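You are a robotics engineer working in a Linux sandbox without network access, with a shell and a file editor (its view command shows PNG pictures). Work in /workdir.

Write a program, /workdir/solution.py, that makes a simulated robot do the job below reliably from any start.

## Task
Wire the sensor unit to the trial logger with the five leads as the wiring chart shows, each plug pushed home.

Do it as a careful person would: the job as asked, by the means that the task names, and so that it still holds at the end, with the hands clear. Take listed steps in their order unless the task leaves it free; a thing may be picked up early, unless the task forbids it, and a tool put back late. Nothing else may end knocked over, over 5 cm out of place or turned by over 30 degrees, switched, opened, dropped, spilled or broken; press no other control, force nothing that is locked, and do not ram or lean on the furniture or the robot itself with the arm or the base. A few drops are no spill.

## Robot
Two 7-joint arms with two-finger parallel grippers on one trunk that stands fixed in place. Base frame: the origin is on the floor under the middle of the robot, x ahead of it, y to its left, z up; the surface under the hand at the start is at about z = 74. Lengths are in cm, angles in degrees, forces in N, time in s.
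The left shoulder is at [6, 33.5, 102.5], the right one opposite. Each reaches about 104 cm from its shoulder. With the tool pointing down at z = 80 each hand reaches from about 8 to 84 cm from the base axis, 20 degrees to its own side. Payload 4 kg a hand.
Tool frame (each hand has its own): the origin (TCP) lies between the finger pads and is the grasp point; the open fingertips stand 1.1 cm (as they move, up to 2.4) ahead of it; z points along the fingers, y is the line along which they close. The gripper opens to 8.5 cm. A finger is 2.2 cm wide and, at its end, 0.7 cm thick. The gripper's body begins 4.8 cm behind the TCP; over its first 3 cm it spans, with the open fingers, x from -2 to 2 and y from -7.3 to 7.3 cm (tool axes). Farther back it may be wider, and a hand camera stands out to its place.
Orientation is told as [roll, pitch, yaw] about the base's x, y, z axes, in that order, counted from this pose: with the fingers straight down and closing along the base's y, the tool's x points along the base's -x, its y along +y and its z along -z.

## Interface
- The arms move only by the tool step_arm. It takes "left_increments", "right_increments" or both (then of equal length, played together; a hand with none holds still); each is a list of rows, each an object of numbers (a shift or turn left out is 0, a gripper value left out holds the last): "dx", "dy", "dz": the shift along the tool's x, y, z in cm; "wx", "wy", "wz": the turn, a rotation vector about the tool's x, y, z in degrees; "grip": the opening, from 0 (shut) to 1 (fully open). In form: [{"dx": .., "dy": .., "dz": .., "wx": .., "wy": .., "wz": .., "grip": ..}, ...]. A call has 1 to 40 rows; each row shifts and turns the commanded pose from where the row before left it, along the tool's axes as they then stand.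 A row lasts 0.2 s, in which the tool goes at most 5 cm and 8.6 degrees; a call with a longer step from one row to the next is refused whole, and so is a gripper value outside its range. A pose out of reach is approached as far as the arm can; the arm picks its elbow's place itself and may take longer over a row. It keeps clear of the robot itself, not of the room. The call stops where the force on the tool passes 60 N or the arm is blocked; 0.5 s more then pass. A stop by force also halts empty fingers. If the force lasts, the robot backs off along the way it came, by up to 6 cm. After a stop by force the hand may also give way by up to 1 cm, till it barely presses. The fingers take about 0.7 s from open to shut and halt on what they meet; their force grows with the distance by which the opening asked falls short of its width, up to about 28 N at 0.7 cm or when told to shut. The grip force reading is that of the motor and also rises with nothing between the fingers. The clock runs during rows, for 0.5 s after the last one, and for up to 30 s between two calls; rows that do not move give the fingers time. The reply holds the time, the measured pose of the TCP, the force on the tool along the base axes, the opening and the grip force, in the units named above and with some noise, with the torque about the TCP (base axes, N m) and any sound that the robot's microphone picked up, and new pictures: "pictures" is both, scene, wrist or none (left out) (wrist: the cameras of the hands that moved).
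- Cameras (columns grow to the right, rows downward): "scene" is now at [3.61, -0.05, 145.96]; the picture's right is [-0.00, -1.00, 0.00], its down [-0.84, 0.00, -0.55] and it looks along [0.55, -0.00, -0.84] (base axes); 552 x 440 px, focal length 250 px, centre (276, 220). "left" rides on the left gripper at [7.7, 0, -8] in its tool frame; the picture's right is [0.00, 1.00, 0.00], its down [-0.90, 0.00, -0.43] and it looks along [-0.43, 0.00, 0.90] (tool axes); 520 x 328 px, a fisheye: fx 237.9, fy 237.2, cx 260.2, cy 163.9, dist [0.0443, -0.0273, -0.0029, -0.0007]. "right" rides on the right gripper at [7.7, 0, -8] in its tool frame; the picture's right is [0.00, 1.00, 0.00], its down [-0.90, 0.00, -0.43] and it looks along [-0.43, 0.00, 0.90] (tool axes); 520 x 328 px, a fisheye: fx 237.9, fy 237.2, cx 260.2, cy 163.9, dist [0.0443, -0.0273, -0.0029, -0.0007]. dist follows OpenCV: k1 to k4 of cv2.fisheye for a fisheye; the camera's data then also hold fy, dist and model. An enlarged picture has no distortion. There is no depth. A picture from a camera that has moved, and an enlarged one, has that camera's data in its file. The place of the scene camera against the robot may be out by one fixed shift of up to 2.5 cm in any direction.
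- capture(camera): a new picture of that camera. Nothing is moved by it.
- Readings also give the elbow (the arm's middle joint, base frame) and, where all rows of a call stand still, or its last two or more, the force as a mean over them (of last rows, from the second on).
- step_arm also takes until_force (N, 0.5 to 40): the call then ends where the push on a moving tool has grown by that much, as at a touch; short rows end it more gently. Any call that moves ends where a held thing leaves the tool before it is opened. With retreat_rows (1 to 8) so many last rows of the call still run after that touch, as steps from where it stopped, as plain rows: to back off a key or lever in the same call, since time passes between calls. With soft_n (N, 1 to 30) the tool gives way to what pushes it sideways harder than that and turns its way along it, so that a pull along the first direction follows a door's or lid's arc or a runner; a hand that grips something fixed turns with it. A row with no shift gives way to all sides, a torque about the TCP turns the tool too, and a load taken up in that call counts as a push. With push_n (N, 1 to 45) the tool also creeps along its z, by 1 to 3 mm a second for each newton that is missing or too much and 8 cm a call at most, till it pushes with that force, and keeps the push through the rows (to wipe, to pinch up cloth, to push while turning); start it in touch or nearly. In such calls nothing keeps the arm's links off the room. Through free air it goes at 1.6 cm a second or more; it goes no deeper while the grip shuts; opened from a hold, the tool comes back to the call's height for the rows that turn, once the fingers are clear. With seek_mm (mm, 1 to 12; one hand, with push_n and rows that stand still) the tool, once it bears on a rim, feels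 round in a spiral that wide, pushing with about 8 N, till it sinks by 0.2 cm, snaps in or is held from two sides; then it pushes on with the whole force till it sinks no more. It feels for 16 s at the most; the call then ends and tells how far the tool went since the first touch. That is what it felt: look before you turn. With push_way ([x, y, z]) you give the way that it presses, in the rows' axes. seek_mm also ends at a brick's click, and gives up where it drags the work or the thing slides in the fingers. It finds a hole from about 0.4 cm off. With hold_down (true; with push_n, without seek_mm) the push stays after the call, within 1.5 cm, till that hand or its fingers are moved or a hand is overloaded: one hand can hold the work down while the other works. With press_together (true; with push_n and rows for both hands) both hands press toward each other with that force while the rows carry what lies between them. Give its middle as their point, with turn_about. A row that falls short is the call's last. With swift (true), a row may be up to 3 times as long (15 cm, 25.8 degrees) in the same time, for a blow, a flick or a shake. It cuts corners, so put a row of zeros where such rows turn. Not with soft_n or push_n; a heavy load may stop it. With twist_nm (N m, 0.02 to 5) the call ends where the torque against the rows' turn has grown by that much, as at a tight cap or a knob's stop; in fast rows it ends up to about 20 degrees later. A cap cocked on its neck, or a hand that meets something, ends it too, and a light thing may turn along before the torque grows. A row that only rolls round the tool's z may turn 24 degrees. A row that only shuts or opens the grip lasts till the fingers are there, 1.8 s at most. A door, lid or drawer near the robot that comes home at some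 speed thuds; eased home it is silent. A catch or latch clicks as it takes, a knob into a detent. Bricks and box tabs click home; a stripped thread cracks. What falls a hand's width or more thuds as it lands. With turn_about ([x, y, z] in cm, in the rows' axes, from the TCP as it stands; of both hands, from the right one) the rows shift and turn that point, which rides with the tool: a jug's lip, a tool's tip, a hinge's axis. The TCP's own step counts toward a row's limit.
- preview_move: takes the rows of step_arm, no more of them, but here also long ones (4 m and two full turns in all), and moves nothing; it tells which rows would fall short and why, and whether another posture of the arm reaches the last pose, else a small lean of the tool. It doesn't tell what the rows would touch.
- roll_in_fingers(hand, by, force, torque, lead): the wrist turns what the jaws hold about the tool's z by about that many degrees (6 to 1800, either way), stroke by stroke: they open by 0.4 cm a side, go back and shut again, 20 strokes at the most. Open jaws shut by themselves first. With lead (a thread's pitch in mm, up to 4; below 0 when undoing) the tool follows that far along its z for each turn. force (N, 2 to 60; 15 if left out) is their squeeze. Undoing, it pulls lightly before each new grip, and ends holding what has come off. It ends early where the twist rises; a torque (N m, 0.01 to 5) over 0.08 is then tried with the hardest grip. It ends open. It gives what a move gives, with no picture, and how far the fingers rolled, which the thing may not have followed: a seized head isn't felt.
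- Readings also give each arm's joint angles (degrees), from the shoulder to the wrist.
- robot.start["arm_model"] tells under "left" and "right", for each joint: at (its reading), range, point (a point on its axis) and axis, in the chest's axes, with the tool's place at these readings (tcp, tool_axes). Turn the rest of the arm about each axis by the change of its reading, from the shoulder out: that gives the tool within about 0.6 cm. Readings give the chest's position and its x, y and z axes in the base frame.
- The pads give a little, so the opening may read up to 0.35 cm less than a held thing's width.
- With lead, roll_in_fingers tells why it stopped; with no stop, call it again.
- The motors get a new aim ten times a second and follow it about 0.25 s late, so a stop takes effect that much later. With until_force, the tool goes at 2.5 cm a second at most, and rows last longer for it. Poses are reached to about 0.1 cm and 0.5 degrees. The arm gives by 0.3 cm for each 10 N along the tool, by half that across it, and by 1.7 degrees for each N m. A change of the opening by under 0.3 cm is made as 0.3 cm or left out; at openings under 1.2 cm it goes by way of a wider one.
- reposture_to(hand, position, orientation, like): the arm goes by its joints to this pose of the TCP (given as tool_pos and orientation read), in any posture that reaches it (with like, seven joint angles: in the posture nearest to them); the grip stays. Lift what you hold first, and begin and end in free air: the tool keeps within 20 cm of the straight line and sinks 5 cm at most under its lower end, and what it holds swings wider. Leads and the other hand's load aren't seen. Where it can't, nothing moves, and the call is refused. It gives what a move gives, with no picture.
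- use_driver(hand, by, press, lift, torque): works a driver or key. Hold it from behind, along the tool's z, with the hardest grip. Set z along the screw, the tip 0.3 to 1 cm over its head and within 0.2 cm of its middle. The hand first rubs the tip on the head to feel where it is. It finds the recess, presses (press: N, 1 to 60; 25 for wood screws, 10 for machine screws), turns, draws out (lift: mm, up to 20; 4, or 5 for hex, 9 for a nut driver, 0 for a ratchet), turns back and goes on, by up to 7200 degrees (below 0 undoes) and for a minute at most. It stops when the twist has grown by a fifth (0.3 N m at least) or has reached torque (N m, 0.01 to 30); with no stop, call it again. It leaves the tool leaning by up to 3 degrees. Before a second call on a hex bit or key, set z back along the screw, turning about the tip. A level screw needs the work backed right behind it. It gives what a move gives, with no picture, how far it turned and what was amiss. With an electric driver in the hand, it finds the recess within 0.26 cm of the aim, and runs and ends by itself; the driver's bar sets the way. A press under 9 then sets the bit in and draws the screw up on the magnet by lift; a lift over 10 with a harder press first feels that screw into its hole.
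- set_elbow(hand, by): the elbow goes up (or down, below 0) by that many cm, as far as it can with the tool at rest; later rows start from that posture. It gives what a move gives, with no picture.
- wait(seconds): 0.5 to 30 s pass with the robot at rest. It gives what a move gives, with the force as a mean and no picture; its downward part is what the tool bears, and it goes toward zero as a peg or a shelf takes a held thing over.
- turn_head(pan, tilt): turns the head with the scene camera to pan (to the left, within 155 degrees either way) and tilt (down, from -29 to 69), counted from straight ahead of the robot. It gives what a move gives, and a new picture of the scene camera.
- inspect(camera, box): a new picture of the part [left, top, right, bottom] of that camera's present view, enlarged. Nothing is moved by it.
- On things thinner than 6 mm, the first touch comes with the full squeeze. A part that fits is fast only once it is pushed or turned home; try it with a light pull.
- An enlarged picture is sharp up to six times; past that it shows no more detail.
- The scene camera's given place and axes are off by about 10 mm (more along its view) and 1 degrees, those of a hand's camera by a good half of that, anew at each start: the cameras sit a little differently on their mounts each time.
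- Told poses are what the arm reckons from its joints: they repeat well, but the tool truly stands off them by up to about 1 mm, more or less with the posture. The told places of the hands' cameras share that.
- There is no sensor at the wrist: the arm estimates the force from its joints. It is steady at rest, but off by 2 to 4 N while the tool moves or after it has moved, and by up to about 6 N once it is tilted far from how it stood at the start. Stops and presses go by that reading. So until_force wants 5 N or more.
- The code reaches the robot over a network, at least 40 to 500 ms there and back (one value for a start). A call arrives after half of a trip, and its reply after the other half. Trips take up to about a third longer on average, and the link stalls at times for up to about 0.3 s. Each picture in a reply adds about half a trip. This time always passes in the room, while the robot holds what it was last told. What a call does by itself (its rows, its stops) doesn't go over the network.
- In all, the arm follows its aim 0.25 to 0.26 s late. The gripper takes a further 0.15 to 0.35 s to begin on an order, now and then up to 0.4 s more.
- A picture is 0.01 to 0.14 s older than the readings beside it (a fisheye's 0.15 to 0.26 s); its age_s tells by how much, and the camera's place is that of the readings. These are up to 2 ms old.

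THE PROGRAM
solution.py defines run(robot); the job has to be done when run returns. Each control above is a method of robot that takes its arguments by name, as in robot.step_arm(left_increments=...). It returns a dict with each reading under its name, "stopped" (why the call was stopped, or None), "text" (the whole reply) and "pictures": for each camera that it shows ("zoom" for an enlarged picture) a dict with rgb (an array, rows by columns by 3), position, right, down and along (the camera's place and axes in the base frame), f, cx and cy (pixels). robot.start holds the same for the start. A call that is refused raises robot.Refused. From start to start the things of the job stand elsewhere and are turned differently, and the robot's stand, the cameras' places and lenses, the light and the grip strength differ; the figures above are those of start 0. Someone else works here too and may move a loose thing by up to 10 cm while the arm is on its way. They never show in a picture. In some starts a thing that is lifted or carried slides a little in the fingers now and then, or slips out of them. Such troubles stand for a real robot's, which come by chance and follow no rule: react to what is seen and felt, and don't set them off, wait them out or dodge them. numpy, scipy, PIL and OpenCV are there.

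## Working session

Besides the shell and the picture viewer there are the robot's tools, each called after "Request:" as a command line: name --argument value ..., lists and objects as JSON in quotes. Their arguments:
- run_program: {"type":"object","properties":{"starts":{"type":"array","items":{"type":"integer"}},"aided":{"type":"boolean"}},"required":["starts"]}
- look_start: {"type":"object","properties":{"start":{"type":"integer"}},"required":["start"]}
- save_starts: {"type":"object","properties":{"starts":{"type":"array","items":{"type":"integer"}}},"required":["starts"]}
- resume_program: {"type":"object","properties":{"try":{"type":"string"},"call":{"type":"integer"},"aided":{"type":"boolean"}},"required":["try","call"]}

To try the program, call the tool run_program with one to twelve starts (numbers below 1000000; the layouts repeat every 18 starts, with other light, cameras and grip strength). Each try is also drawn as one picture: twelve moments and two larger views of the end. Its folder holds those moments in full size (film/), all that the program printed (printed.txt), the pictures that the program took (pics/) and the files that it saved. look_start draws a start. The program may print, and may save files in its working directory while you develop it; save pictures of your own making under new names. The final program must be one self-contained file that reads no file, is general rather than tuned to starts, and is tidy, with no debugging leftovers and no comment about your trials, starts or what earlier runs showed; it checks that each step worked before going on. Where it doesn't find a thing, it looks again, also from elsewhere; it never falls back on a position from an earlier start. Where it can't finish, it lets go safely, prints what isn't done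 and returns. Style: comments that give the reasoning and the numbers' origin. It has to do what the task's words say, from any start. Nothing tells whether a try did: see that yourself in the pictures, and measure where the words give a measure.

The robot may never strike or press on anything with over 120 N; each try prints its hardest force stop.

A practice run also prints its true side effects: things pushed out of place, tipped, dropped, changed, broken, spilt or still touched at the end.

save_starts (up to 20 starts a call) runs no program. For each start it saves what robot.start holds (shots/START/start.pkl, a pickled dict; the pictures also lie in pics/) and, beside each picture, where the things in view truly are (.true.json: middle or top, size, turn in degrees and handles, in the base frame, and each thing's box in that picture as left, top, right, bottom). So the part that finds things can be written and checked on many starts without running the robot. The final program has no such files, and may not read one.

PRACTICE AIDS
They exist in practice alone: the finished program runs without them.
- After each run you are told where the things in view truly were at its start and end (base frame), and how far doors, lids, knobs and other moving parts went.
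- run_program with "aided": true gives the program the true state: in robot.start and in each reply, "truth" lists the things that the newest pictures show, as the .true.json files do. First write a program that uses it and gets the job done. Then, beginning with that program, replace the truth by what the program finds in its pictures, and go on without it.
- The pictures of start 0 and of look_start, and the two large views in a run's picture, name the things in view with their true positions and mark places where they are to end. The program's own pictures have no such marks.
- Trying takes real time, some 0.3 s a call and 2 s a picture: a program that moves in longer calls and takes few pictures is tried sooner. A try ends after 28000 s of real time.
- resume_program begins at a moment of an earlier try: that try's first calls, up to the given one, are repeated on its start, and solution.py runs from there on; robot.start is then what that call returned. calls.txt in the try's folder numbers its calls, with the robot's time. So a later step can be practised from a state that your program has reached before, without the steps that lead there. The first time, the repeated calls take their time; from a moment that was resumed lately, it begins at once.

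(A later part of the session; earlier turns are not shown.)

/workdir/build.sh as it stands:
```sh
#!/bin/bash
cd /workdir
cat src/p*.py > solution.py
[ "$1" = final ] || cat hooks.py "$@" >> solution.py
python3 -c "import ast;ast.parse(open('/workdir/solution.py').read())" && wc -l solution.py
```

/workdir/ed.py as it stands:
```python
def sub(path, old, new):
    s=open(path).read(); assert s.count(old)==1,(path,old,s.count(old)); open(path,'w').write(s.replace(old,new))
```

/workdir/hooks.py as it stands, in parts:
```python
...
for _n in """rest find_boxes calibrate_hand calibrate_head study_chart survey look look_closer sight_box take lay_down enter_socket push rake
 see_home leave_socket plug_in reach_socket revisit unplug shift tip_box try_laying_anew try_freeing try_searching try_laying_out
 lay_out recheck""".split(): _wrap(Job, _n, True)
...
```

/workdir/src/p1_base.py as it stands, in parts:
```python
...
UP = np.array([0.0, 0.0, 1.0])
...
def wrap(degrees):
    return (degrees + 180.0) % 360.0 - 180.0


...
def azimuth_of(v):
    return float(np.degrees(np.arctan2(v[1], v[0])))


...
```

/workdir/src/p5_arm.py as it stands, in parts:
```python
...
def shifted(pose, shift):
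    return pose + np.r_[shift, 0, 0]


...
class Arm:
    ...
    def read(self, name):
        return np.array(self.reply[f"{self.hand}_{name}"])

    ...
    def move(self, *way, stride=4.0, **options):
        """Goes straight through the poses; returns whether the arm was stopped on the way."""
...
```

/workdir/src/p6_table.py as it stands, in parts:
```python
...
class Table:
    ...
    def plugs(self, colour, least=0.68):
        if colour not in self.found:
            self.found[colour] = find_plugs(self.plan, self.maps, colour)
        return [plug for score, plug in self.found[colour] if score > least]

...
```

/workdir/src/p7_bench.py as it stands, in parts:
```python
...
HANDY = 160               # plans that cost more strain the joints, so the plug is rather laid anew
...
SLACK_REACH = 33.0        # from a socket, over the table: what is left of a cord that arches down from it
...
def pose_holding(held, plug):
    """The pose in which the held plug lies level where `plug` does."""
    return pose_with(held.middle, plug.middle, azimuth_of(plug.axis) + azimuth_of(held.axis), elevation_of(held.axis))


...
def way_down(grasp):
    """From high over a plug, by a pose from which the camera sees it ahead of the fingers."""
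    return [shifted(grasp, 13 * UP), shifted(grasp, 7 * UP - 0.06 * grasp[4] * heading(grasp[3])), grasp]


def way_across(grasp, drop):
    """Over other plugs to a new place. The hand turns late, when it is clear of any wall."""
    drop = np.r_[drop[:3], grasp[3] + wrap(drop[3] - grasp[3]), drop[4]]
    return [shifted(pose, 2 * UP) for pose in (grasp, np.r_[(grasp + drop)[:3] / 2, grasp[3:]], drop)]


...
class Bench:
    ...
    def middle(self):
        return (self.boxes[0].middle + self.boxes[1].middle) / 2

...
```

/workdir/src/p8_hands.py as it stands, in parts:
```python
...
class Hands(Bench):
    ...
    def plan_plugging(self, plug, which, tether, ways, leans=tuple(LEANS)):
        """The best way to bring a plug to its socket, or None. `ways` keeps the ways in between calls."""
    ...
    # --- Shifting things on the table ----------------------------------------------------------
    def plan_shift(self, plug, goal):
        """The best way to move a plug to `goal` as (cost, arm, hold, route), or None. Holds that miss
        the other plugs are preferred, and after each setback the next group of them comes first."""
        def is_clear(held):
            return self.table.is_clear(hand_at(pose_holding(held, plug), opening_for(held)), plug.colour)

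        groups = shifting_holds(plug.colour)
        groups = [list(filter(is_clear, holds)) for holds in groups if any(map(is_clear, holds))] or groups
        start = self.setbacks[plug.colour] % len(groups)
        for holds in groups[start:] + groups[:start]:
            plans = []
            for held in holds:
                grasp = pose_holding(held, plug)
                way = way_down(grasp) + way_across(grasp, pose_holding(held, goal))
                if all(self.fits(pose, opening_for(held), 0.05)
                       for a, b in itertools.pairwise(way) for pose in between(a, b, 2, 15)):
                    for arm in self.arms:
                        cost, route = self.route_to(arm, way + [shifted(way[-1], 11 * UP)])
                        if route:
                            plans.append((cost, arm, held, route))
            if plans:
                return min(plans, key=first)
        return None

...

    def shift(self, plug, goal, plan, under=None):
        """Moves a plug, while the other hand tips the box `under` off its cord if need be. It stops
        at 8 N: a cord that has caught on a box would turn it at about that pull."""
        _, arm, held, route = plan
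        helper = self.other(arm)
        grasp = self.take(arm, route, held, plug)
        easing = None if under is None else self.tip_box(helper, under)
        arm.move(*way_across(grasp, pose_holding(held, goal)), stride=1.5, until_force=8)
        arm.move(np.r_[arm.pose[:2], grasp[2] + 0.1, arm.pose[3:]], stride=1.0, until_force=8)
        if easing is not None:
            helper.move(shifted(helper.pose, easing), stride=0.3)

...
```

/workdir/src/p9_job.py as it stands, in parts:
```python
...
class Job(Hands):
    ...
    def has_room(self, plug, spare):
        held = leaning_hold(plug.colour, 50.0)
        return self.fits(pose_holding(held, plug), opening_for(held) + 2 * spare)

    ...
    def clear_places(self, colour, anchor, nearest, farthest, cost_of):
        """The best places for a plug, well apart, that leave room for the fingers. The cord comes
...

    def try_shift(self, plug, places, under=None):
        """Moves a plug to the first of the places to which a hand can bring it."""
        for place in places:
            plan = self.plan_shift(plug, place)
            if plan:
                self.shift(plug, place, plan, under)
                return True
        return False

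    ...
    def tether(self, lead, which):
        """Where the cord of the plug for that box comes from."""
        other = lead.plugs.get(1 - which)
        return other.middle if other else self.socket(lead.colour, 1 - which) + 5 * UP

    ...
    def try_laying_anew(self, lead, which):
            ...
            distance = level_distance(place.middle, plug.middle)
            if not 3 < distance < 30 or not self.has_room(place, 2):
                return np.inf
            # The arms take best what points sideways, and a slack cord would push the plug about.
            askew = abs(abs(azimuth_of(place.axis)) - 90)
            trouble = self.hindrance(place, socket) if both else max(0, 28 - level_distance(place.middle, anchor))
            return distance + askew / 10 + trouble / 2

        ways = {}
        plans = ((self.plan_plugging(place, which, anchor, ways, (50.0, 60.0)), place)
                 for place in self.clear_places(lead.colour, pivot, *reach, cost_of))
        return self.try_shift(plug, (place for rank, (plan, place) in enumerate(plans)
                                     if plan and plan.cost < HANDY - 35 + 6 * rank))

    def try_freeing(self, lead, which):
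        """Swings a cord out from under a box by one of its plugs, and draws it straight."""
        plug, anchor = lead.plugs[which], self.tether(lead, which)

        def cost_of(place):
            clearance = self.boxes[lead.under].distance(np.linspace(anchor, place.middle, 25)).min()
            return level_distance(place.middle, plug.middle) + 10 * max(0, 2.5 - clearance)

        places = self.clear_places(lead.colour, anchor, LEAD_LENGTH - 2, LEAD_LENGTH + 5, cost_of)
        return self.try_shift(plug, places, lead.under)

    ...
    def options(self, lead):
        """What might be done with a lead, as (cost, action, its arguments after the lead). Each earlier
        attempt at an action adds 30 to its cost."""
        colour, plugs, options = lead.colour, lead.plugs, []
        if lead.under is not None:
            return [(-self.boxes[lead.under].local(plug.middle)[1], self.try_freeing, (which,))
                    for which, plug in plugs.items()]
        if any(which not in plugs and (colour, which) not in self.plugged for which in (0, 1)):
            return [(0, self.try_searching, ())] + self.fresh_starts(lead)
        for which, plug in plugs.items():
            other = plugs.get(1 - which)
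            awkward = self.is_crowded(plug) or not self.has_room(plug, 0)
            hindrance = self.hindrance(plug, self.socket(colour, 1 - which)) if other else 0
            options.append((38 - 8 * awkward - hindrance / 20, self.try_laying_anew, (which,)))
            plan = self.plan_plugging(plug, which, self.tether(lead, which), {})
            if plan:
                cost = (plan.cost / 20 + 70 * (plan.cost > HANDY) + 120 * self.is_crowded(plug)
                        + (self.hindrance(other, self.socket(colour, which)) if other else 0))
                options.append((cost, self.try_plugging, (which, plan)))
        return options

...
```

View /workdir/v/a.png

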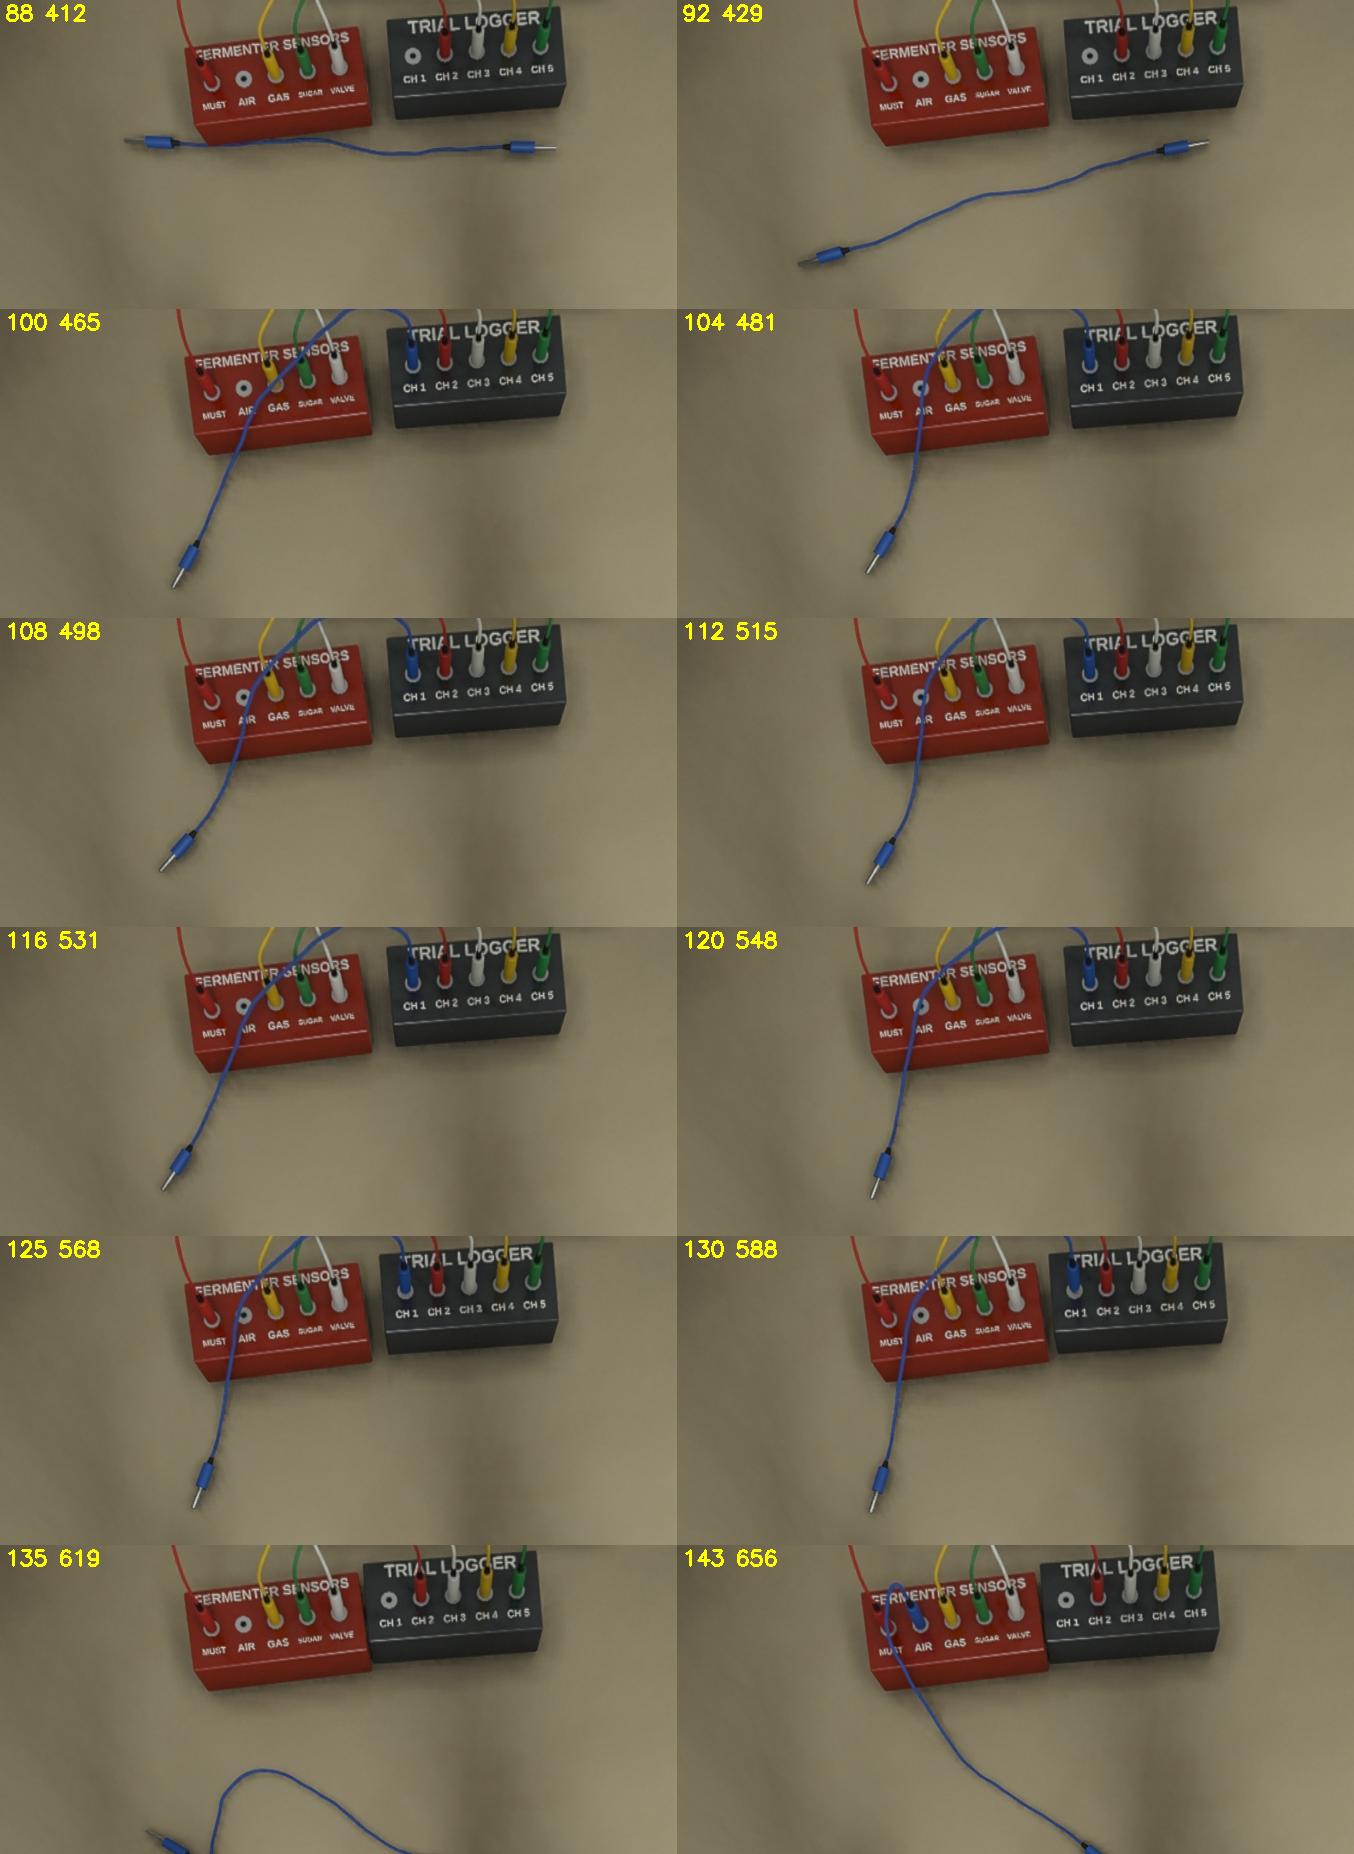

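```bash
cd /workdir && python3 - <<'EOF'
import glob,re
from collections import Counter
tot=Counter(); n=0
for r in sorted(glob.glob('runs/0[23]*_start*')):
    if int(r[5:8])<23: continue
    try: L=open(r+'/log.txt').read().split('\n')
    except: continue
    n+=1
    seq=[]
    for l in L:
        m=re.match(r'>> try_laying_anew \[L\(\S+ (\w+) \{(.*?)\} \S+\) (\d)\]',l)
        if m: seq.append((m[1],m[3],m[2].count('<')==1,m[2]))
    c=Counter(s[:3] for s in seq)
    for k,v in c.items():
        if k[2]:
            tot[v]+=1
            if v>=2: print(r[5:],int(r.split('start')[1])%18,k,v,[re.sub(r'<\w+ |el0.0>|, 74.\d+','',s[3][2:]) for s in seq if s[:3]==k])
    u=sum(l.startswith('>> unplug') for l in L)
    if u: print('   unplug',r,u)
print(n,tot)
EOF
cat x_drop.py | head -40; cat mkres.py | head -40
```

```text
023_start13 13 ('blue', '0', True) 2 ['[46.76, 34.17] az140.0 ', '[43.89, 32.17] az135.0 ']
023_start14 14 ('green', '1', True) 4 ['[51.1, -19.61] az-155.0 ', '[49.67, -16.81] az-160.0 ', '[51.3, -14.41] az-165.0 ', '[50.92, -11.36] az-175.0 ']
023_start14 14 ('blue', '1', True) 3 ['[50.54, -15.13] az-130.0 ', '[50.79, -15.7] az-135.0 ', '[48.92, -10.83] az-145.0 ']
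026_start11 11 ('green', '0', True) 2 ['[48.98, -19.87] az25.0 ', '[37.13, -25.62] az40.0 ']
   unplug runs/026_start11 2
026_start17 17 ('red', '1', True) 4 ['[46.55, -17.25] az-120.0 ', '[52.62, -20.03] az-155.0 ', '[52.62, -20.03] az-155.0 ', '[52.7, -19.9] az-165.0 ']
026_start2 2 ('red', '0', True) 4 ['[39.19, 26.21] az110.0 ', '[38.26, 18.58] az130.0 ', '[34.89, 8.83] az150.0 ', '[39.26, 11.96] az140.0 ']
   unplug runs/026_start2 2
026_start4 4 ('yellow', '0', True) 2 ['[44.43, 22.86] az135.0 ', '[44.43, 22.66] az140.0 ']
026_start4 4 ('blue', '0', True) 5 ['[59.24, 33.97] az85.0 ', '[63.99, 33.85] az75.0 ', '[63.11, 34.1] az80.0 ', '[60.06, 34.6] az95.0 ', '[56.89, 34.8] az105.0 ']
026_start4 4 ('red', '0', True) 14 ['[63.99, 7.99] az-20.0 ', '[63.99, 7.99] az-20.0 ', '[63.99, 7.99] az-20.0 ', '[63.99, 7.99] az-20.0 ', '[64.12, 7.99] az-20.0 ', '[70.4, 12.97] az5.0 ', '[70.32, 12.97] az5.0 ', '[67.45, 43.09] az-120.0 ', '[67.45, 43.09] az-120.0 ', '[67.45, 43.09] az-120.0 ', '[65.55, 41.69] az60.0 ', '[61.37, 43.59] az-100.0 ', '[61.37, 42.99] az-85.0 ', '[66.2, 42.17] az50.0 ']
   unplug runs/026_start4 4
028_start11 11 ('red', '0', True) 12 ['[59.97, 31.93] az-5.0 ', '[60.07, 32.43] az-10.0 ', '[59.72, 32.67] az-5.0 ', '[59.84, 32.59] az-5.0 ', '[59.86, 32.58] az-10.0 ', '[59.86, 32.58] az-10.0 ', '[62.85, 34.99] az0.0 ', '[62.85, 35.79] az15.0 ', '[62.91, 35.92] az15.0 ', '[62.86, 35.78] az15.0 ', '[63.02, 35.9] az15.0 ', '[48.54, 19.41] az-80.0 ']
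   unplug runs/028_start11 16
028_start2 2 ('green', '0', True) 2 ['[41.49, 13.24] az135.0 ', '[40.82, 7.79] az175.0 ']
   unplug runs/028_start2 4
028_start4 4 ('yellow', '0', True) 3 ['[44.42, 22.67] az140.0 ', '[44.42, 22.67] az140.0 ', '[43.2, 23.24] az170.0 ']
028_start4 4 ('red', '0', True) 16 ['[50.51, 20.37] az130.0 ', '[60.54, 35.9] az150.0 ', '[62.63, 36.7] az170.0 ', '[59.33, 34.99] az165.0 ', '[59.33, 34.99] az165.0 ', '[59.32, 35.01] az165.0 ', '[59.28, 35.04] az165.0 ', '[59.16, 34.84] az170.0 ', '[59.4, 35.08] az165.0 ', '[59.3, 35.06] az165.0 ', '[59.3, 35.06] az165.0 ', '[59.3, 35.06] az165.0 ', '[59.32, 35.08] az165.0 ', '[59.32, 35.08] az165.0 ', '[59.16, 35.04] az165.0 ', '[53.96, 31.96] az160.0 ']
   unplug runs/028_start4 21
028_start9 9 ('green', '1', True) 3 ['[43.08, -7.52] az-125.0 ', '[40.71, -2.19] az-155.0 ', '[41.33, -6.44] az-145.0 ']
   unplug runs/028_start9 3
   unplug runs/029_start1 3
029_start11 11 ('yellow', '1', True) 8 ['[48.28, -12.83] az-155.0 ', '[48.28, -12.83] az-155.0 ', '[48.17, -12.67] az-160.0 ', '[48.17, -12.67] az-160.0 ', '[48.17, -12.67] az-160.0 ', '[48.22, -12.64] az-160.0 ', '[48.28, -12.85] az-155.0 ', '[41.83, -11.47] az-155.0 ']
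029_start13 13 ('white', '1', True) 2 ['[54.83, -5.93] az180.0 ', '[54.85, -16.18] az-120.0 ']
029_start2 2 ('green', '0', True) 4 ['[41.37, 14.19] az130.0 ', '[41.84, 7.69] az175.0 ', '[51.41, 21.66] az175.0 ', '[42.21, 12.66] az115.0 ']
   unplug runs/029_start2 1
   unplug runs/029_start4 2
029_start5 5 ('green', '1', True) 2 ['[37.66, -13.49] az-120.0 ', '[43.31, -15.27] az180.0 ']
   unplug runs/030_start12600 1
031_start29700 0 ('white', '1', True) 2 ['[44.57, -11.77] az-145.0 ', '[44.57, -11.65] az-145.0 ']
034_start44103 3 ('red', '0', True) 2 ['[30.3, 15.88] az180.0 ', '[35.53, 23.38] az170.0 ']
037_start59513 5 ('blue', '0', True) 2 ['[38.98, 36.57] az130.0 ', '[35.56, 29.47] az160.0 ']
103 Counter({1: 129, 2: 9, 4: 4, 3: 3, 5: 1, 14: 1, 12: 1, 16: 1, 8: 1})

_LIMIT = 1200
_S = dict(n=0, stage=None, h=None)
def _drop(arm, why):
    log(">> DROP", why)
    _S["stage"] = None
    arm.grip(3.0); arm.play([{}] * 3); arm.grip(0)
_pi = Job.plug_in
def _pi2(self, plug, which, plan):
    if _S["h"] is None: _S["h"] = int(abs(self.robot.start["left_tool_pos"][0]) * 100)
    _S["n"] += 1
    _S["stage"] = ("carry", "front", "hover")[(_S["n"] // 3 + _S["h"]) % 3] if _S["n"] in (3, 7, 11) else None
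    _S["held"] = False
    return _pi(self, plug, which, plan)
Job.plug_in = _pi2
_sw = Arm.swing
def _sw2(self, postures, pose):
    if _S["stage"] == "carry" and self.read("finger_force") > 10:
        _sw(self, postures, pose) if False else None
        path = np.linspace(self.posture, postures[0], 3)
        places, axes, _, _ = self.linkage.forward(path)
        self.reposture(places[1], axes[1], path[1])
        _drop(self, "carry")
    _sw(self, postures, pose)
    if _S["stage"] == "front" and self.read("finger_force") > 10: _drop(self, "front")
Arm.swing = _sw2
_pic = Arm.picture
def _pic2(self, box=None):
    if _S["stage"] == "hover" and box is not None and self.pose[4] < 0: _drop(self, "hover")
    return _pic(self, box)
Arm.picture = _pic2
# python3 mkres.py run call [extra.py] : builds solution.py that restores the Job from the log and goes on
import sys,subprocess,base64
from replay import *
run,call=sys.argv[1],int(sys.argv[2])
R=Replay(run); L=R.L
end=next((i for i,l in enumerate(L) if re.match(r'   #(\d+) ',l) and int(l.split()[0][1:])>call),len(L))
boxes=list(R.boxes); plugged={}; pl=[]
for i,l in enumerate(L[:end]):
    if l.startswith('  = follow_box') or (l.startswith('  = solve_sightings') and i>70):
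        b=R.box(l); k=int(np.argmin([np.linalg.norm(b.middle-x.middle) for x in boxes])); boxes[k]=boxes[k].moved(b.middle,b.yaw)
    m=re.match(r'>> see_home \[(\w+) (\w+) (\d)',l)
    if m: plugged[m[2],int(m[3])]=True
for i in R.find('  = sight_lead')[:5]: pl+=[eval(x) for x in re.findall(r'<\w+ (\[.*?\])',L[i])]
st=dict(boxes=[(b.middle.tolist(),b.yaw,b.print.astype(np.float16).tobytes(),b.print.shape) for b in boxes],plugged=plugged,mount={k:v.tolist() for k,v in R.mount.items()},pl=pl)
open('res_.py','w').write(f'''
import pickle as _pk, base64 as _b64
_ST=_pk.loads(_b64.b64decode({base64.b64encode(pickle.dumps(st))!r}))
def _restore(self):
    self.head=Head(self.robot,0,52); self.head.mount=np.array(_ST['mount']['scene'])
    for a in self.arms: a.mount=np.array(_ST['mount'][a.hand])
    self.boxes=[Box(m,y,np.frombuffer(p,np.float16).reshape(s).astype(np.float32)) for m,y,p,s in _ST['boxes']]
    self.chart=dict(red=(0,1),blue=(1,0),yellow=(2,3),green=(3,4),white=(4,2)); self.plugged=dict(_ST['plugged'])
    class T:
        def plugs(s,c): return [Plug(c,p,UP) for p in _ST['pl'][COLOURS.index(c)*2:][:2]]
    self.table=T(); self.mark_field()
def _go(self):
    self.withdraw(); self.look()
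    n=0
    while n<_STEPS and self.attempt(self.step) is not False:
        self.look(); n+=1
_STEPS=99
def _work(self):
    _restore(self); _go(self)
Job.work=_work
Job.report=lambda self:None
''')
subprocess.run(['./build.sh','res_.py']+sys.argv[3:])
```

```bash
cd /workdir && python3 - <<'EOF'
from ed import sub
sub('src/p7_bench.py','''def way_across(grasp, drop):
    """Over other plugs to a new place. The hand turns late, when it is clear of any wall."""
    drop = np.r_[drop[:3], grasp[3] + wrap(drop[3] - grasp[3]), drop[4]]
    return [shifted(pose, 2 * UP) for pose in (grasp, np.r_[(grasp + drop)[:3] / 2, grasp[3:]], drop)]
''','''def way_across(grasp, drop, over=None):
    """Over other plugs to a new place. The hand turns late, when it is clear of any wall. A way that
    leads `over` a high point turns evenly instead, so that the cord trails behind the plug."""
    drop = np.r_[drop[:3], grasp[3] + wrap(drop[3] - grasp[3]), drop[4]]
    midway = np.r_[(grasp + drop)[:3] / 2, grasp[3:]] if over is None else np.r_[over, (grasp + drop)[3:] / 2]
    return [shifted(pose, 2 * UP) for pose in (grasp, midway, drop)]
''')
sub('src/p8_hands.py','''    def plan_shift(self, plug, goal):''','''    def plan_shift(self, plug, goal, over=None):''')
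sub('src/p8_hands.py','''way = way_down(grasp) + way_across(grasp, pose_holding(held, goal))''','''way = way_down(grasp) + way_across(grasp, pose_holding(held, goal), over)''')
sub('src/p8_hands.py','''    def shift(self, plug, goal, plan, under=None):''','''    def shift(self, plug, goal, plan, over, under):''')
sub('src/p8_hands.py','''arm.move(*way_across(grasp, pose_holding(held, goal)), stride=1.5, until_force=8)''','''arm.move(*way_across(grasp, pose_holding(held, goal), over), stride=1.5, until_force=8)''')
sub('src/p9_job.py','''    def try_shift(self, plug, places, under=None):
        """Moves a plug to the first of the places to which a hand can bring it."""
        for place in places:
            plan = self.plan_shift(plug, place)
            if plan:
                self.shift(plug, place, plan, under)
''','''    def handy_places(self, places, which, anchor):
        """Those of the places from which a plug can well be plugged in; the later ones may be worse."""
        ways = {}
        for rank, place in enumerate(places):
            plan = self.plan_plugging(place, which, anchor, ways, (50.0, 60.0))
            if plan and plan.cost < HANDY - 35 + 6 * rank:
                yield place

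    def try_shift(self, plug, places, over=None, under=None):
        """Moves a plug to the first of the places to which a hand can bring it."""
        for place in places:
            plan = self.plan_shift(plug, place, over)
            if plan:
                self.shift(plug, place, plan, over, under)
''')
sub('src/p9_job.py','''        ways = {}
        plans = ((self.plan_plugging(place, which, anchor, ways, (50.0, 60.0)), place)
                 for place in self.clear_places(lead.colour, pivot, *reach, cost_of))
        return self.try_shift(plug, (place for rank, (plan, place) in enumerate(plans)
                                     if plan and plan.cost < HANDY - 35 + 6 * rank))
''','''        places = self.clear_places(lead.colour, pivot, *reach, cost_of)
        return self.try_shift(plug, self.handy_places(places, which, anchor))

    def try_lifting_over(self, lead, which):
        """Lifts a begun lead off whatever its cord lies round, and lays it out to the other side. The
        hand passes over the other cords' arches and in front of the box, with a third of the cord slack."""
        plug, anchor = lead.plugs[which], self.tether(lead, which)
        side = np.sign(plug.middle[1] - anchor[1])

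        def cost_of(place):
            return abs(azimuth_of(place.axis) + 120 * side) / 5 if self.has_room(place, 2) else np.inf

        places = self.clear_places(lead.colour, anchor, SLACK_REACH - 5, SLACK_REACH + 1, cost_of)
        return self.try_shift(plug, self.handy_places(places, which, anchor), over=anchor + [-11, 0, 25])
''')
sub('src/p9_job.py','''return self.try_shift(plug, places, lead.under)''','''return self.try_shift(plug, places, under=lead.under)''')
sub('src/p9_job.py','''            options.append((38 - 8 * awkward - hindrance / 20, self.try_laying_anew, (which,)))
''','''            options.append((38 - 8 * awkward - hindrance / 20, self.try_laying_anew, (which,)))
            if not other:                          # after laying it anew has failed twice
                options.append((88, self.try_lifting_over, (which,)))
''')
sub('hooks.py','try_laying_anew try_freeing','try_laying_anew try_lifting_over try_freeing')
EOF
cat > x_lift.py <<'EOF'

_LIMIT = 1100
_done = set()
_opt3 = Job.options
def _opt4(self, lead):
    r = _opt3(self, lead)
    if lead.colour not in _done and any(a.__name__ == "try_lifting_over" for _, a, _ in r):
        _done.add(lead.colour)
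        r = [(-50 if a.__name__ == "try_lifting_over" else c, a, x) for c, a, x in r]
    return r
Job.options = _opt4
EOF
./build.sh x_lift.py; cat s.sh; cat summ.py | head -40
```

```text
2058 solution.py
#!/bin/bash
python3 summ.py $1 | sed -E 's/(red|blue|yellow|green|white)([01][LR][0-9]+)c[0-9]+@[0-9]+/\1\2/g; s/(red|blue|yellow|green|white)([01][LR])/\U\1\E\2/g; s/(R)ED|(B)LUE|(Y)ELLOW|(G)REEN|(W)HITE/\1\2\3\4\5/g; s/ r-?0\.[12][0-9]//g; s/SHIFT-(.)[a-z]*/sh-\1/g; s/^[0-9]+_start//' | cut -c1-${2:-420} | grep .
cat runs/$1_*/printed.txt | sort | uniq -c
import sys,re,glob
for run in sys.argv[1:]:
  for d in sorted(glob.glob(f'/workdir/runs/{run}*')):
    try: L=open(d+'/log.txt').read().split('\n')
    except OSError: continue
    out=[]; t=0
    for i,l in enumerate(L):
        m=re.search(r' t([\d.]+) ',l)
        if m: t=float(m.group(1))
        if l.startswith('>> plug_in'):
            m=re.match(r'>> plug_in \[<(\w+) .*?> (\d) \[([\d.]+) (\w+) <.*?el([\d.]+)',l); out.append(f'{m[1]}{m[2]}{m[4][0].upper()}{float(m[5]):.0f}c{float(m[3]):.0f}@{i}')
        elif l.startswith('>> shift'): out.append('SHIFT-'+l.split('<')[1].split()[0]+f'@{i}')
        elif l.startswith(('>> tip_box','>> rake','>> revisit','>> unplug','>> lay_out','>> look_closer','>> lay_down')): out.append(l.split()[1].upper()+f'@{i}')
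        elif l.startswith('  = measure_rise'): out.append('r'+l.split()[-1]) if l.split()[-1]=='None' or abs(float(l.split()[-1]))>0.15 else 0
        elif l.startswith('!!') and not (L[i-1].startswith('!!')): out.append(f'[{l[3:70]}@{i}]')
        elif l.startswith('  = push False'): out.append('nosnap')
        elif 'REFUSED' in l: out.append(f'REF@{i}')
        elif 'heard' in l and 'snap' not in l: out.append(l[l.index('heard'):][:20]+f'@{i}')
        elif l.startswith('Traceback'): out.append('CRASH '+L[-3][:100] +L[-4][:100])
    print(d.split('/')[-1],f't={t:.0f}',' '.join(out),'\n')
```

Request:
run_program --starts '[131407,84600,86800,96679,143109,94498]'

```text
start 131407: the program ran to its end; ended at 1610 s after 872 calls; force stops 0; side effects: none; picture: runs/042_start131407/film.png
truly, at the start (base frame, cm): red lead middle [36.2, 3.3, 74.3]; red plug middle [35.2, 28.2, 74.7], turned -178.0 degrees; red plug middle [37.2, -21.6, 74.7], turned 3.0 degrees; blue lead middle [48.5, 14.7, 74.3]; blue plug middle [48.5, 39.6, 74.8], turned 15.0 degrees; blue plug middle [48.1, -10.2, 74.7], turned 179.0 degrees; yellow lead middle [25.7, 12.3, 74.3]; yellow plug middle [24.8, 37.1, 74.7], turned -178.0 degrees; yellow plug middle [26.7, -12.6, 74.7], turned 3.0 degrees; green lead middle [45.7, 1.6, 74.3]; green plug middle [41.9, 26.2, 74.7], turned -172.0 degrees; green plug middle [49.6, -23.0, 74.7], turned 9.0 degrees; white lead middle [31.6, 4.1, 74.3]; white plug middle [30.3, 28.9, 74.7], turned -177.0 degrees; white plug middle [33.0, -20.8, 74.7], turned 4.0 degrees; trial logger middle [57.7, -2.9, 76.4], turned -85.0 degrees
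truly, at the end (base frame, cm): red lead middle [57.2, 17.7, 84.0]; red plug middle [53.5, 30.1, 79.4], turned 57.0 degrees; red plug middle [59.1, 1.5, 79.4], turned 170.0 degrees; blue lead middle [58.9, 12.5, 86.0]; blue plug middle [54.0, 26.1, 79.4], turned 52.0 degrees; blue plug middle [59.3, 5.5, 79.8], turned 12.0 degrees; yellow lead middle [62.9, 9.2, 85.3]; yellow plug middle [54.6, 22.2, 79.4], turned 19.0 degrees; yellow plug middle [58.8, -6.5, 79.4], turned 151.0 degrees; green lead middle [58.1, 3.3, 83.0]; green plug middle [55.1, 18.2, 79.4], turned -1.0 degrees; green plug middle [58.6, -10.5, 79.4], turned 179.0 degrees; white lead middle [63.4, 9.5, 84.8]; white plug middle [55.6, 14.2, 79.4], turned 1.0 degrees; white plug middle [58.9, -2.5, 79.4], turned -180.0 degrees; sensor unit middle [54.6, 22.2, 76.4], turned -83.0 degrees
Not done: the blue lead is not home in the trial logger.

start 84600: the program ran to its end; ended at 1160 s after 512 calls; force stops 0; side effects: none; picture: runs/042_start84600/film.png
truly, at the start (base frame, cm): red lead middle [47.8, -4.7, 74.3]; red plug middle [54.2, 19.1, 74.7], turned 151.0 degrees; red plug middle [45.8, -29.5, 74.7], turned -3.0 degrees; blue lead middle [55.8, -4.4, 74.3]; blue plug middle [60.9, 19.9, 74.7], turned 169.0 degrees; blue plug middle [51.1, -28.8, 74.7], turned -11.0 degrees; yellow lead middle [46.7, 15.2, 74.3]; yellow plug middle [51.2, 39.6, 74.7], turned 169.0 degrees; yellow plug middle [42.9, -9.2, 74.7], turned -8.0 degrees; green lead middle [56.7, 8.0, 74.4]; green plug middle [55.6, 32.9, 74.7], turned -177.0 degrees; green plug middle [59.3, -16.7, 74.7], turned 8.0 degrees; white lead middle [48.0, 6.0, 74.5]; white plug middle [46.9, 30.3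, 74.7], turned -175.0 degrees; white plug middle [44.1, -18.3, 74.7], turned -10.0 degrees; trial logger middle [70.8, -7.9, 76.4], turned -104.0 degrees
truly, at the end (base frame, cm): red lead middle [76.9, 11.1, 87.9]; red plug middle [71.9, 25.1, 79.4], turned 28.0 degrees; red plug middle [71.8, -4.0, 79.4], turned 167.0 degrees; blue lead middle [73.3, 8.5, 83.2]; blue plug middle [71.8, 21.1, 79.4], turned -106.0 degrees; blue plug middle [72.8, -0.1, 79.4], turned 161.0 degrees; yellow lead middle [74.5, 1.0, 83.8]; yellow plug middle [71.7, 17.1, 79.4], turned -6.0 degrees; yellow plug middle [69.9, -11.8, 79.4], turned 158.0 degrees; green lead middle [74.1, -0.1, 89.2]; green plug middle [71.5, 13.1, 79.4], turned 25.0 degrees; green plug middle [68.9, -15.6, 79.4], turned 174.0 degrees; white lead middle [78.9, -1.1, 84.9]; white plug middle [71.4, 9.1, 79.4], turned 8.0 degrees; white plug middle [70.8, -7.9, 79.4], turned 148.0 degrees
Setback: the fingers came down on something.

start 86800: the program ran to its end; ended at 1064 s after 522 calls; force stops 0; side effects: none; picture: runs/042_start86800/film.png
truly, at the start (base frame, cm): red lead middle [47.8, -1.4, 74.4]; red plug middle [52.8, 22.9, 74.7], turned 168.0 degrees; red plug middle [44.3, -25.9, 74.7], turned -8.0 degrees; blue lead middle [59.3, 12.9, 74.3]; blue plug middle [59.3, 37.8, 74.7], turned 179.0 degrees; blue plug middle [59.3, -12.0, 74.7], turned 0.0 degrees; yellow lead middle [40.7, 7.3, 74.3]; yellow plug middle [41.5, 32.1, 74.7], turned 178.0 degrees; yellow plug middle [39.9, -17.6, 74.7], turned -1.0 degrees; green lead middle [53.3, 9.3, 74.3]; green plug middle [55.6, 33.8, 74.7], turned -6.0 degrees; green plug middle [49.8, -15.2, 74.7],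 turned 175.0 degrees; white lead middle [50.1, 1.6, 74.4]; white plug middle [45.7, 26.1, 74.7], turned -173.0 degrees; white plug middle [56.1, -22.5, 74.7], turned 20.0 degrees; sensor unit middle [69.9, 22.3, 76.4], turned -85.0 degrees
truly, at the end (base frame, cm): red lead middle [74.9, 16.8, 87.4]; red plug middle [69.2, 30.3, 79.4], turned -27.0 degrees; red plug middle [70.0, 1.4, 79.4], turned 169.0 degrees; blue lead middle [70.7, 19.9, 84.5]; blue plug middle [69.5, 26.3, 79.4], turned 45.0 degrees; blue plug middle [70.2, 5.4, 79.4], turned 179.0 degrees; yellow lead middle [75.3, 7.3, 87.4]; yellow plug middle [69.9, 22.3, 79.4], turned -3.0 degrees; yellow plug middle [69.7, -6.6, 79.4], turned -151.0 degrees; green lead middle [70.2, 2.1, 82.9]; green plug middle [70.2, 18.3, 79.4], turned 10.0 degrees; green plug middle [69.6, -10.6, 79.4], turned -175.0 degrees; white lead middle [70.3, 9.4, 81.6]; white plug middle [70.6, 14.3, 79.4], turned -5.0 degrees; white plug middle [69.9, -2.6, 79.4], turned -171.0 degrees

start 96679: the program ran to its end; ended at 1195 s after 548 calls; force stops 0; side effects: none; picture: runs/042_start96679/film.png
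truly, at the start (base frame, cm): red lead middle [36.3, -16.6, 74.3]; red plug middle [36.3, 8.3, 74.7], turned 179.0 degrees; red plug middle [36.3, -41.5, 74.7], turned 0.0 degrees; blue lead middle [46.5, -7.6, 74.3]; blue plug middle [45.8, 16.2, 74.7], turned 17.0 degrees; blue plug middle [47.3, -31.1, 74.7], turned -157.0 degrees; yellow lead middle [26.7, -13.4, 74.3]; yellow plug middle [28.0, 11.4, 74.7], turned 177.0 degrees; yellow plug middle [25.5, -38.3, 74.7], turned -2.0 degrees; green lead middle [45.2, 1.2, 74.4]; green plug middle [42.0, 25.9, 74.7], turned -173.0 degrees; green plug middle [48.5, -23.4, 74.7], turned 8.0 degrees; white lead middle [33.3, -5.8, 74.3]; white plug middle [32.7, 18.9, 74.7], turned 3.0 degrees; white plug middle [27.4, -29.5, 74.8], turned 136.0 degrees; sensor unit middle [56.0, 8.2, 76.4], turned -97.0 degrees
truly, at the end (base frame, cm): red lead middle [58.3, 2.0, 85.2]; red plug middle [57.0, 16.2, 79.4], turned -45.0 degrees; red plug middle [57.4, -13.2, 79.4], turned 177.0 degrees; blue lead middle [54.0, 0.5, 81.6]; blue plug middle [56.5, 12.2, 79.4], turned -29.0 degrees; blue plug middle [57.5, -9.2, 79.4], turned 173.0 degrees; yellow lead middle [61.8, -5.0, 86.2]; yellow plug middle [57.0, -21.2, 79.4], turned -172.0 degrees; green lead middle [57.6, -11.4, 85.3]; green plug middle [55.5, 4.3, 79.4], turned -8.0 degrees; green plug middle [56.9, -25.2, 79.4], turned -171.0 degrees; white lead middle [63.7, -9.6, 84.6]; white plug middle [55.0, 0.3, 79.4], turned 2.0 degrees; white plug middle [57.2, -17.2, 79.4], turned 169.0 degrees

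start 143109: the program ran to its end; ended at 1074 s after 530 calls; force stops 0; side effects: none; picture: runs/042_start143109/film.png
truly, at the start (base frame, cm): red lead middle [45.7, -0.6, 74.3]; red plug middle [38.9, 22.9, 74.7], turned 22.0 degrees; red plug middle [46.2, -25.3, 74.7], turned 176.0 degrees; blue lead middle [50.6, 10.9, 74.3]; blue plug middle [51.9, 35.7, 74.7], turned 177.0 degrees; blue plug middle [49.4, -14.0, 74.7], turned -2.0 degrees; yellow lead middle [32.4, 19.6, 74.4]; yellow plug middle [40.2, 42.8, 74.7], turned -16.0 degrees; yellow plug middle [31.2, -3.9, 74.7], turned -166.0 degrees; green lead middle [44.0, 11.4, 74.4]; green plug middle [45.0, 36.1, 74.7], turned 2.0 degrees; green plug middle [43.3, -13.2, 74.7], turned 179.0 degrees; white lead middle [35.1, 14.5, 74.3]; white plug middle [34.7, 39.2, 74.7], turned -10.0 degrees; white plug middle [35.7, -10.4, 74.7], turned 180.0 degrees; sensor unit middle [60.6, 21.3, 76.4], turned -91.0 degrees
truly, at the end (base frame, cm): red lead middle [61.2, 16.1, 84.0]; red plug middle [60.8, 29.3, 79.4], turned 44.0 degrees; red plug middle [60.3, -0.4, 79.4], turned 165.0 degrees; blue lead middle [61.2, 18.4, 84.9]; blue plug middle [60.7, 25.3, 79.4], turned 10.0 degrees; blue plug middle [60.9, 3.6, 79.4], turned 174.0 degrees; yellow lead middle [65.4, 5.7, 85.1]; yellow plug middle [60.6, 21.3, 79.4], turned 29.0 degrees; yellow plug middle [58.9, -8.2, 79.4], turned 161.0 degrees; green lead middle [64.3, 0.9, 85.6]; green plug middle [60.5, 17.3, 79.4], turned 4.0 degrees; green plug middle [58.2, -12.2, 79.4], turned 161.0 degrees; white lead middle [66.5, 1.7, 83.1]; white plug middle [60.4, 13.3, 79.4], turned 1.0 degrees; white plug middle [59.6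, -4.3, 79.4], turned 164.0 degrees

start 94498: the program ran to its end; ended at 995 s after 488 calls; force stops 0; side effects: none; picture: runs/042_start94498/film.png
truly, at the start (base frame, cm): red lead middle [46.7, -4.5, 74.3]; red plug middle [44.2, 20.3, 74.7], turned -175.0 degrees; red plug middle [49.3, -29.2, 74.7], turned 6.0 degrees; blue lead middle [55.6, 5.4, 74.3]; blue plug middle [56.7, 30.3, 74.7], turned 177.0 degrees; blue plug middle [54.6, -19.5, 74.7], turned -2.0 degrees; yellow lead middle [34.2, 7.3, 74.3]; yellow plug middle [34.4, 32.2, 74.7], turned 179.0 degrees; yellow plug middle [34.0, -17.6, 74.7], turned 0.0 degrees; green lead middle [50.4, 6.5, 74.3]; green plug middle [50.8, 31.4, 74.7], turned 179.0 degrees; green plug middle [50.1, -18.4, 74.7], turned 0.0 degrees; white lead middle [38.7, -0.1, 74.3]; white plug middle [39.7, 24.8, 74.7], turned 177.0 degrees; white plug middle [37.8, -25.0, 74.7], turned -2.0 degrees; sensor unit middle [65.7, 17.1, 76.4], turned -85.0 degrees
truly, at the end (base frame, cm): red lead middle [69.0, 12.0, 87.7]; red plug middle [65.1, 25.1, 79.4], turned 28.0 degrees; red plug middle [64.7, -4.7, 79.4], turned -163.0 degrees; blue lead middle [66.0, 14.6, 82.9]; blue plug middle [65.4, 21.1, 79.4], turned 46.0 degrees; blue plug middle [63.8, -0.8, 79.4], turned -163.0 degrees; yellow lead middle [71.7, 2.2, 87.0]; yellow plug middle [66.5, -12.5, 79.4], turned -138.0 degrees; green lead middle [66.1, -2.1, 83.2]; green plug middle [67.3, -16.4, 79.4], turned -172.0 degrees; white lead middle [72.4, 3.6, 87.5]; white plug middle [66.3, 9.2, 79.4], turned 32.0 degrees; white plug middle [65.6, -8.6, 79.4], turned -163.0 degrees
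```

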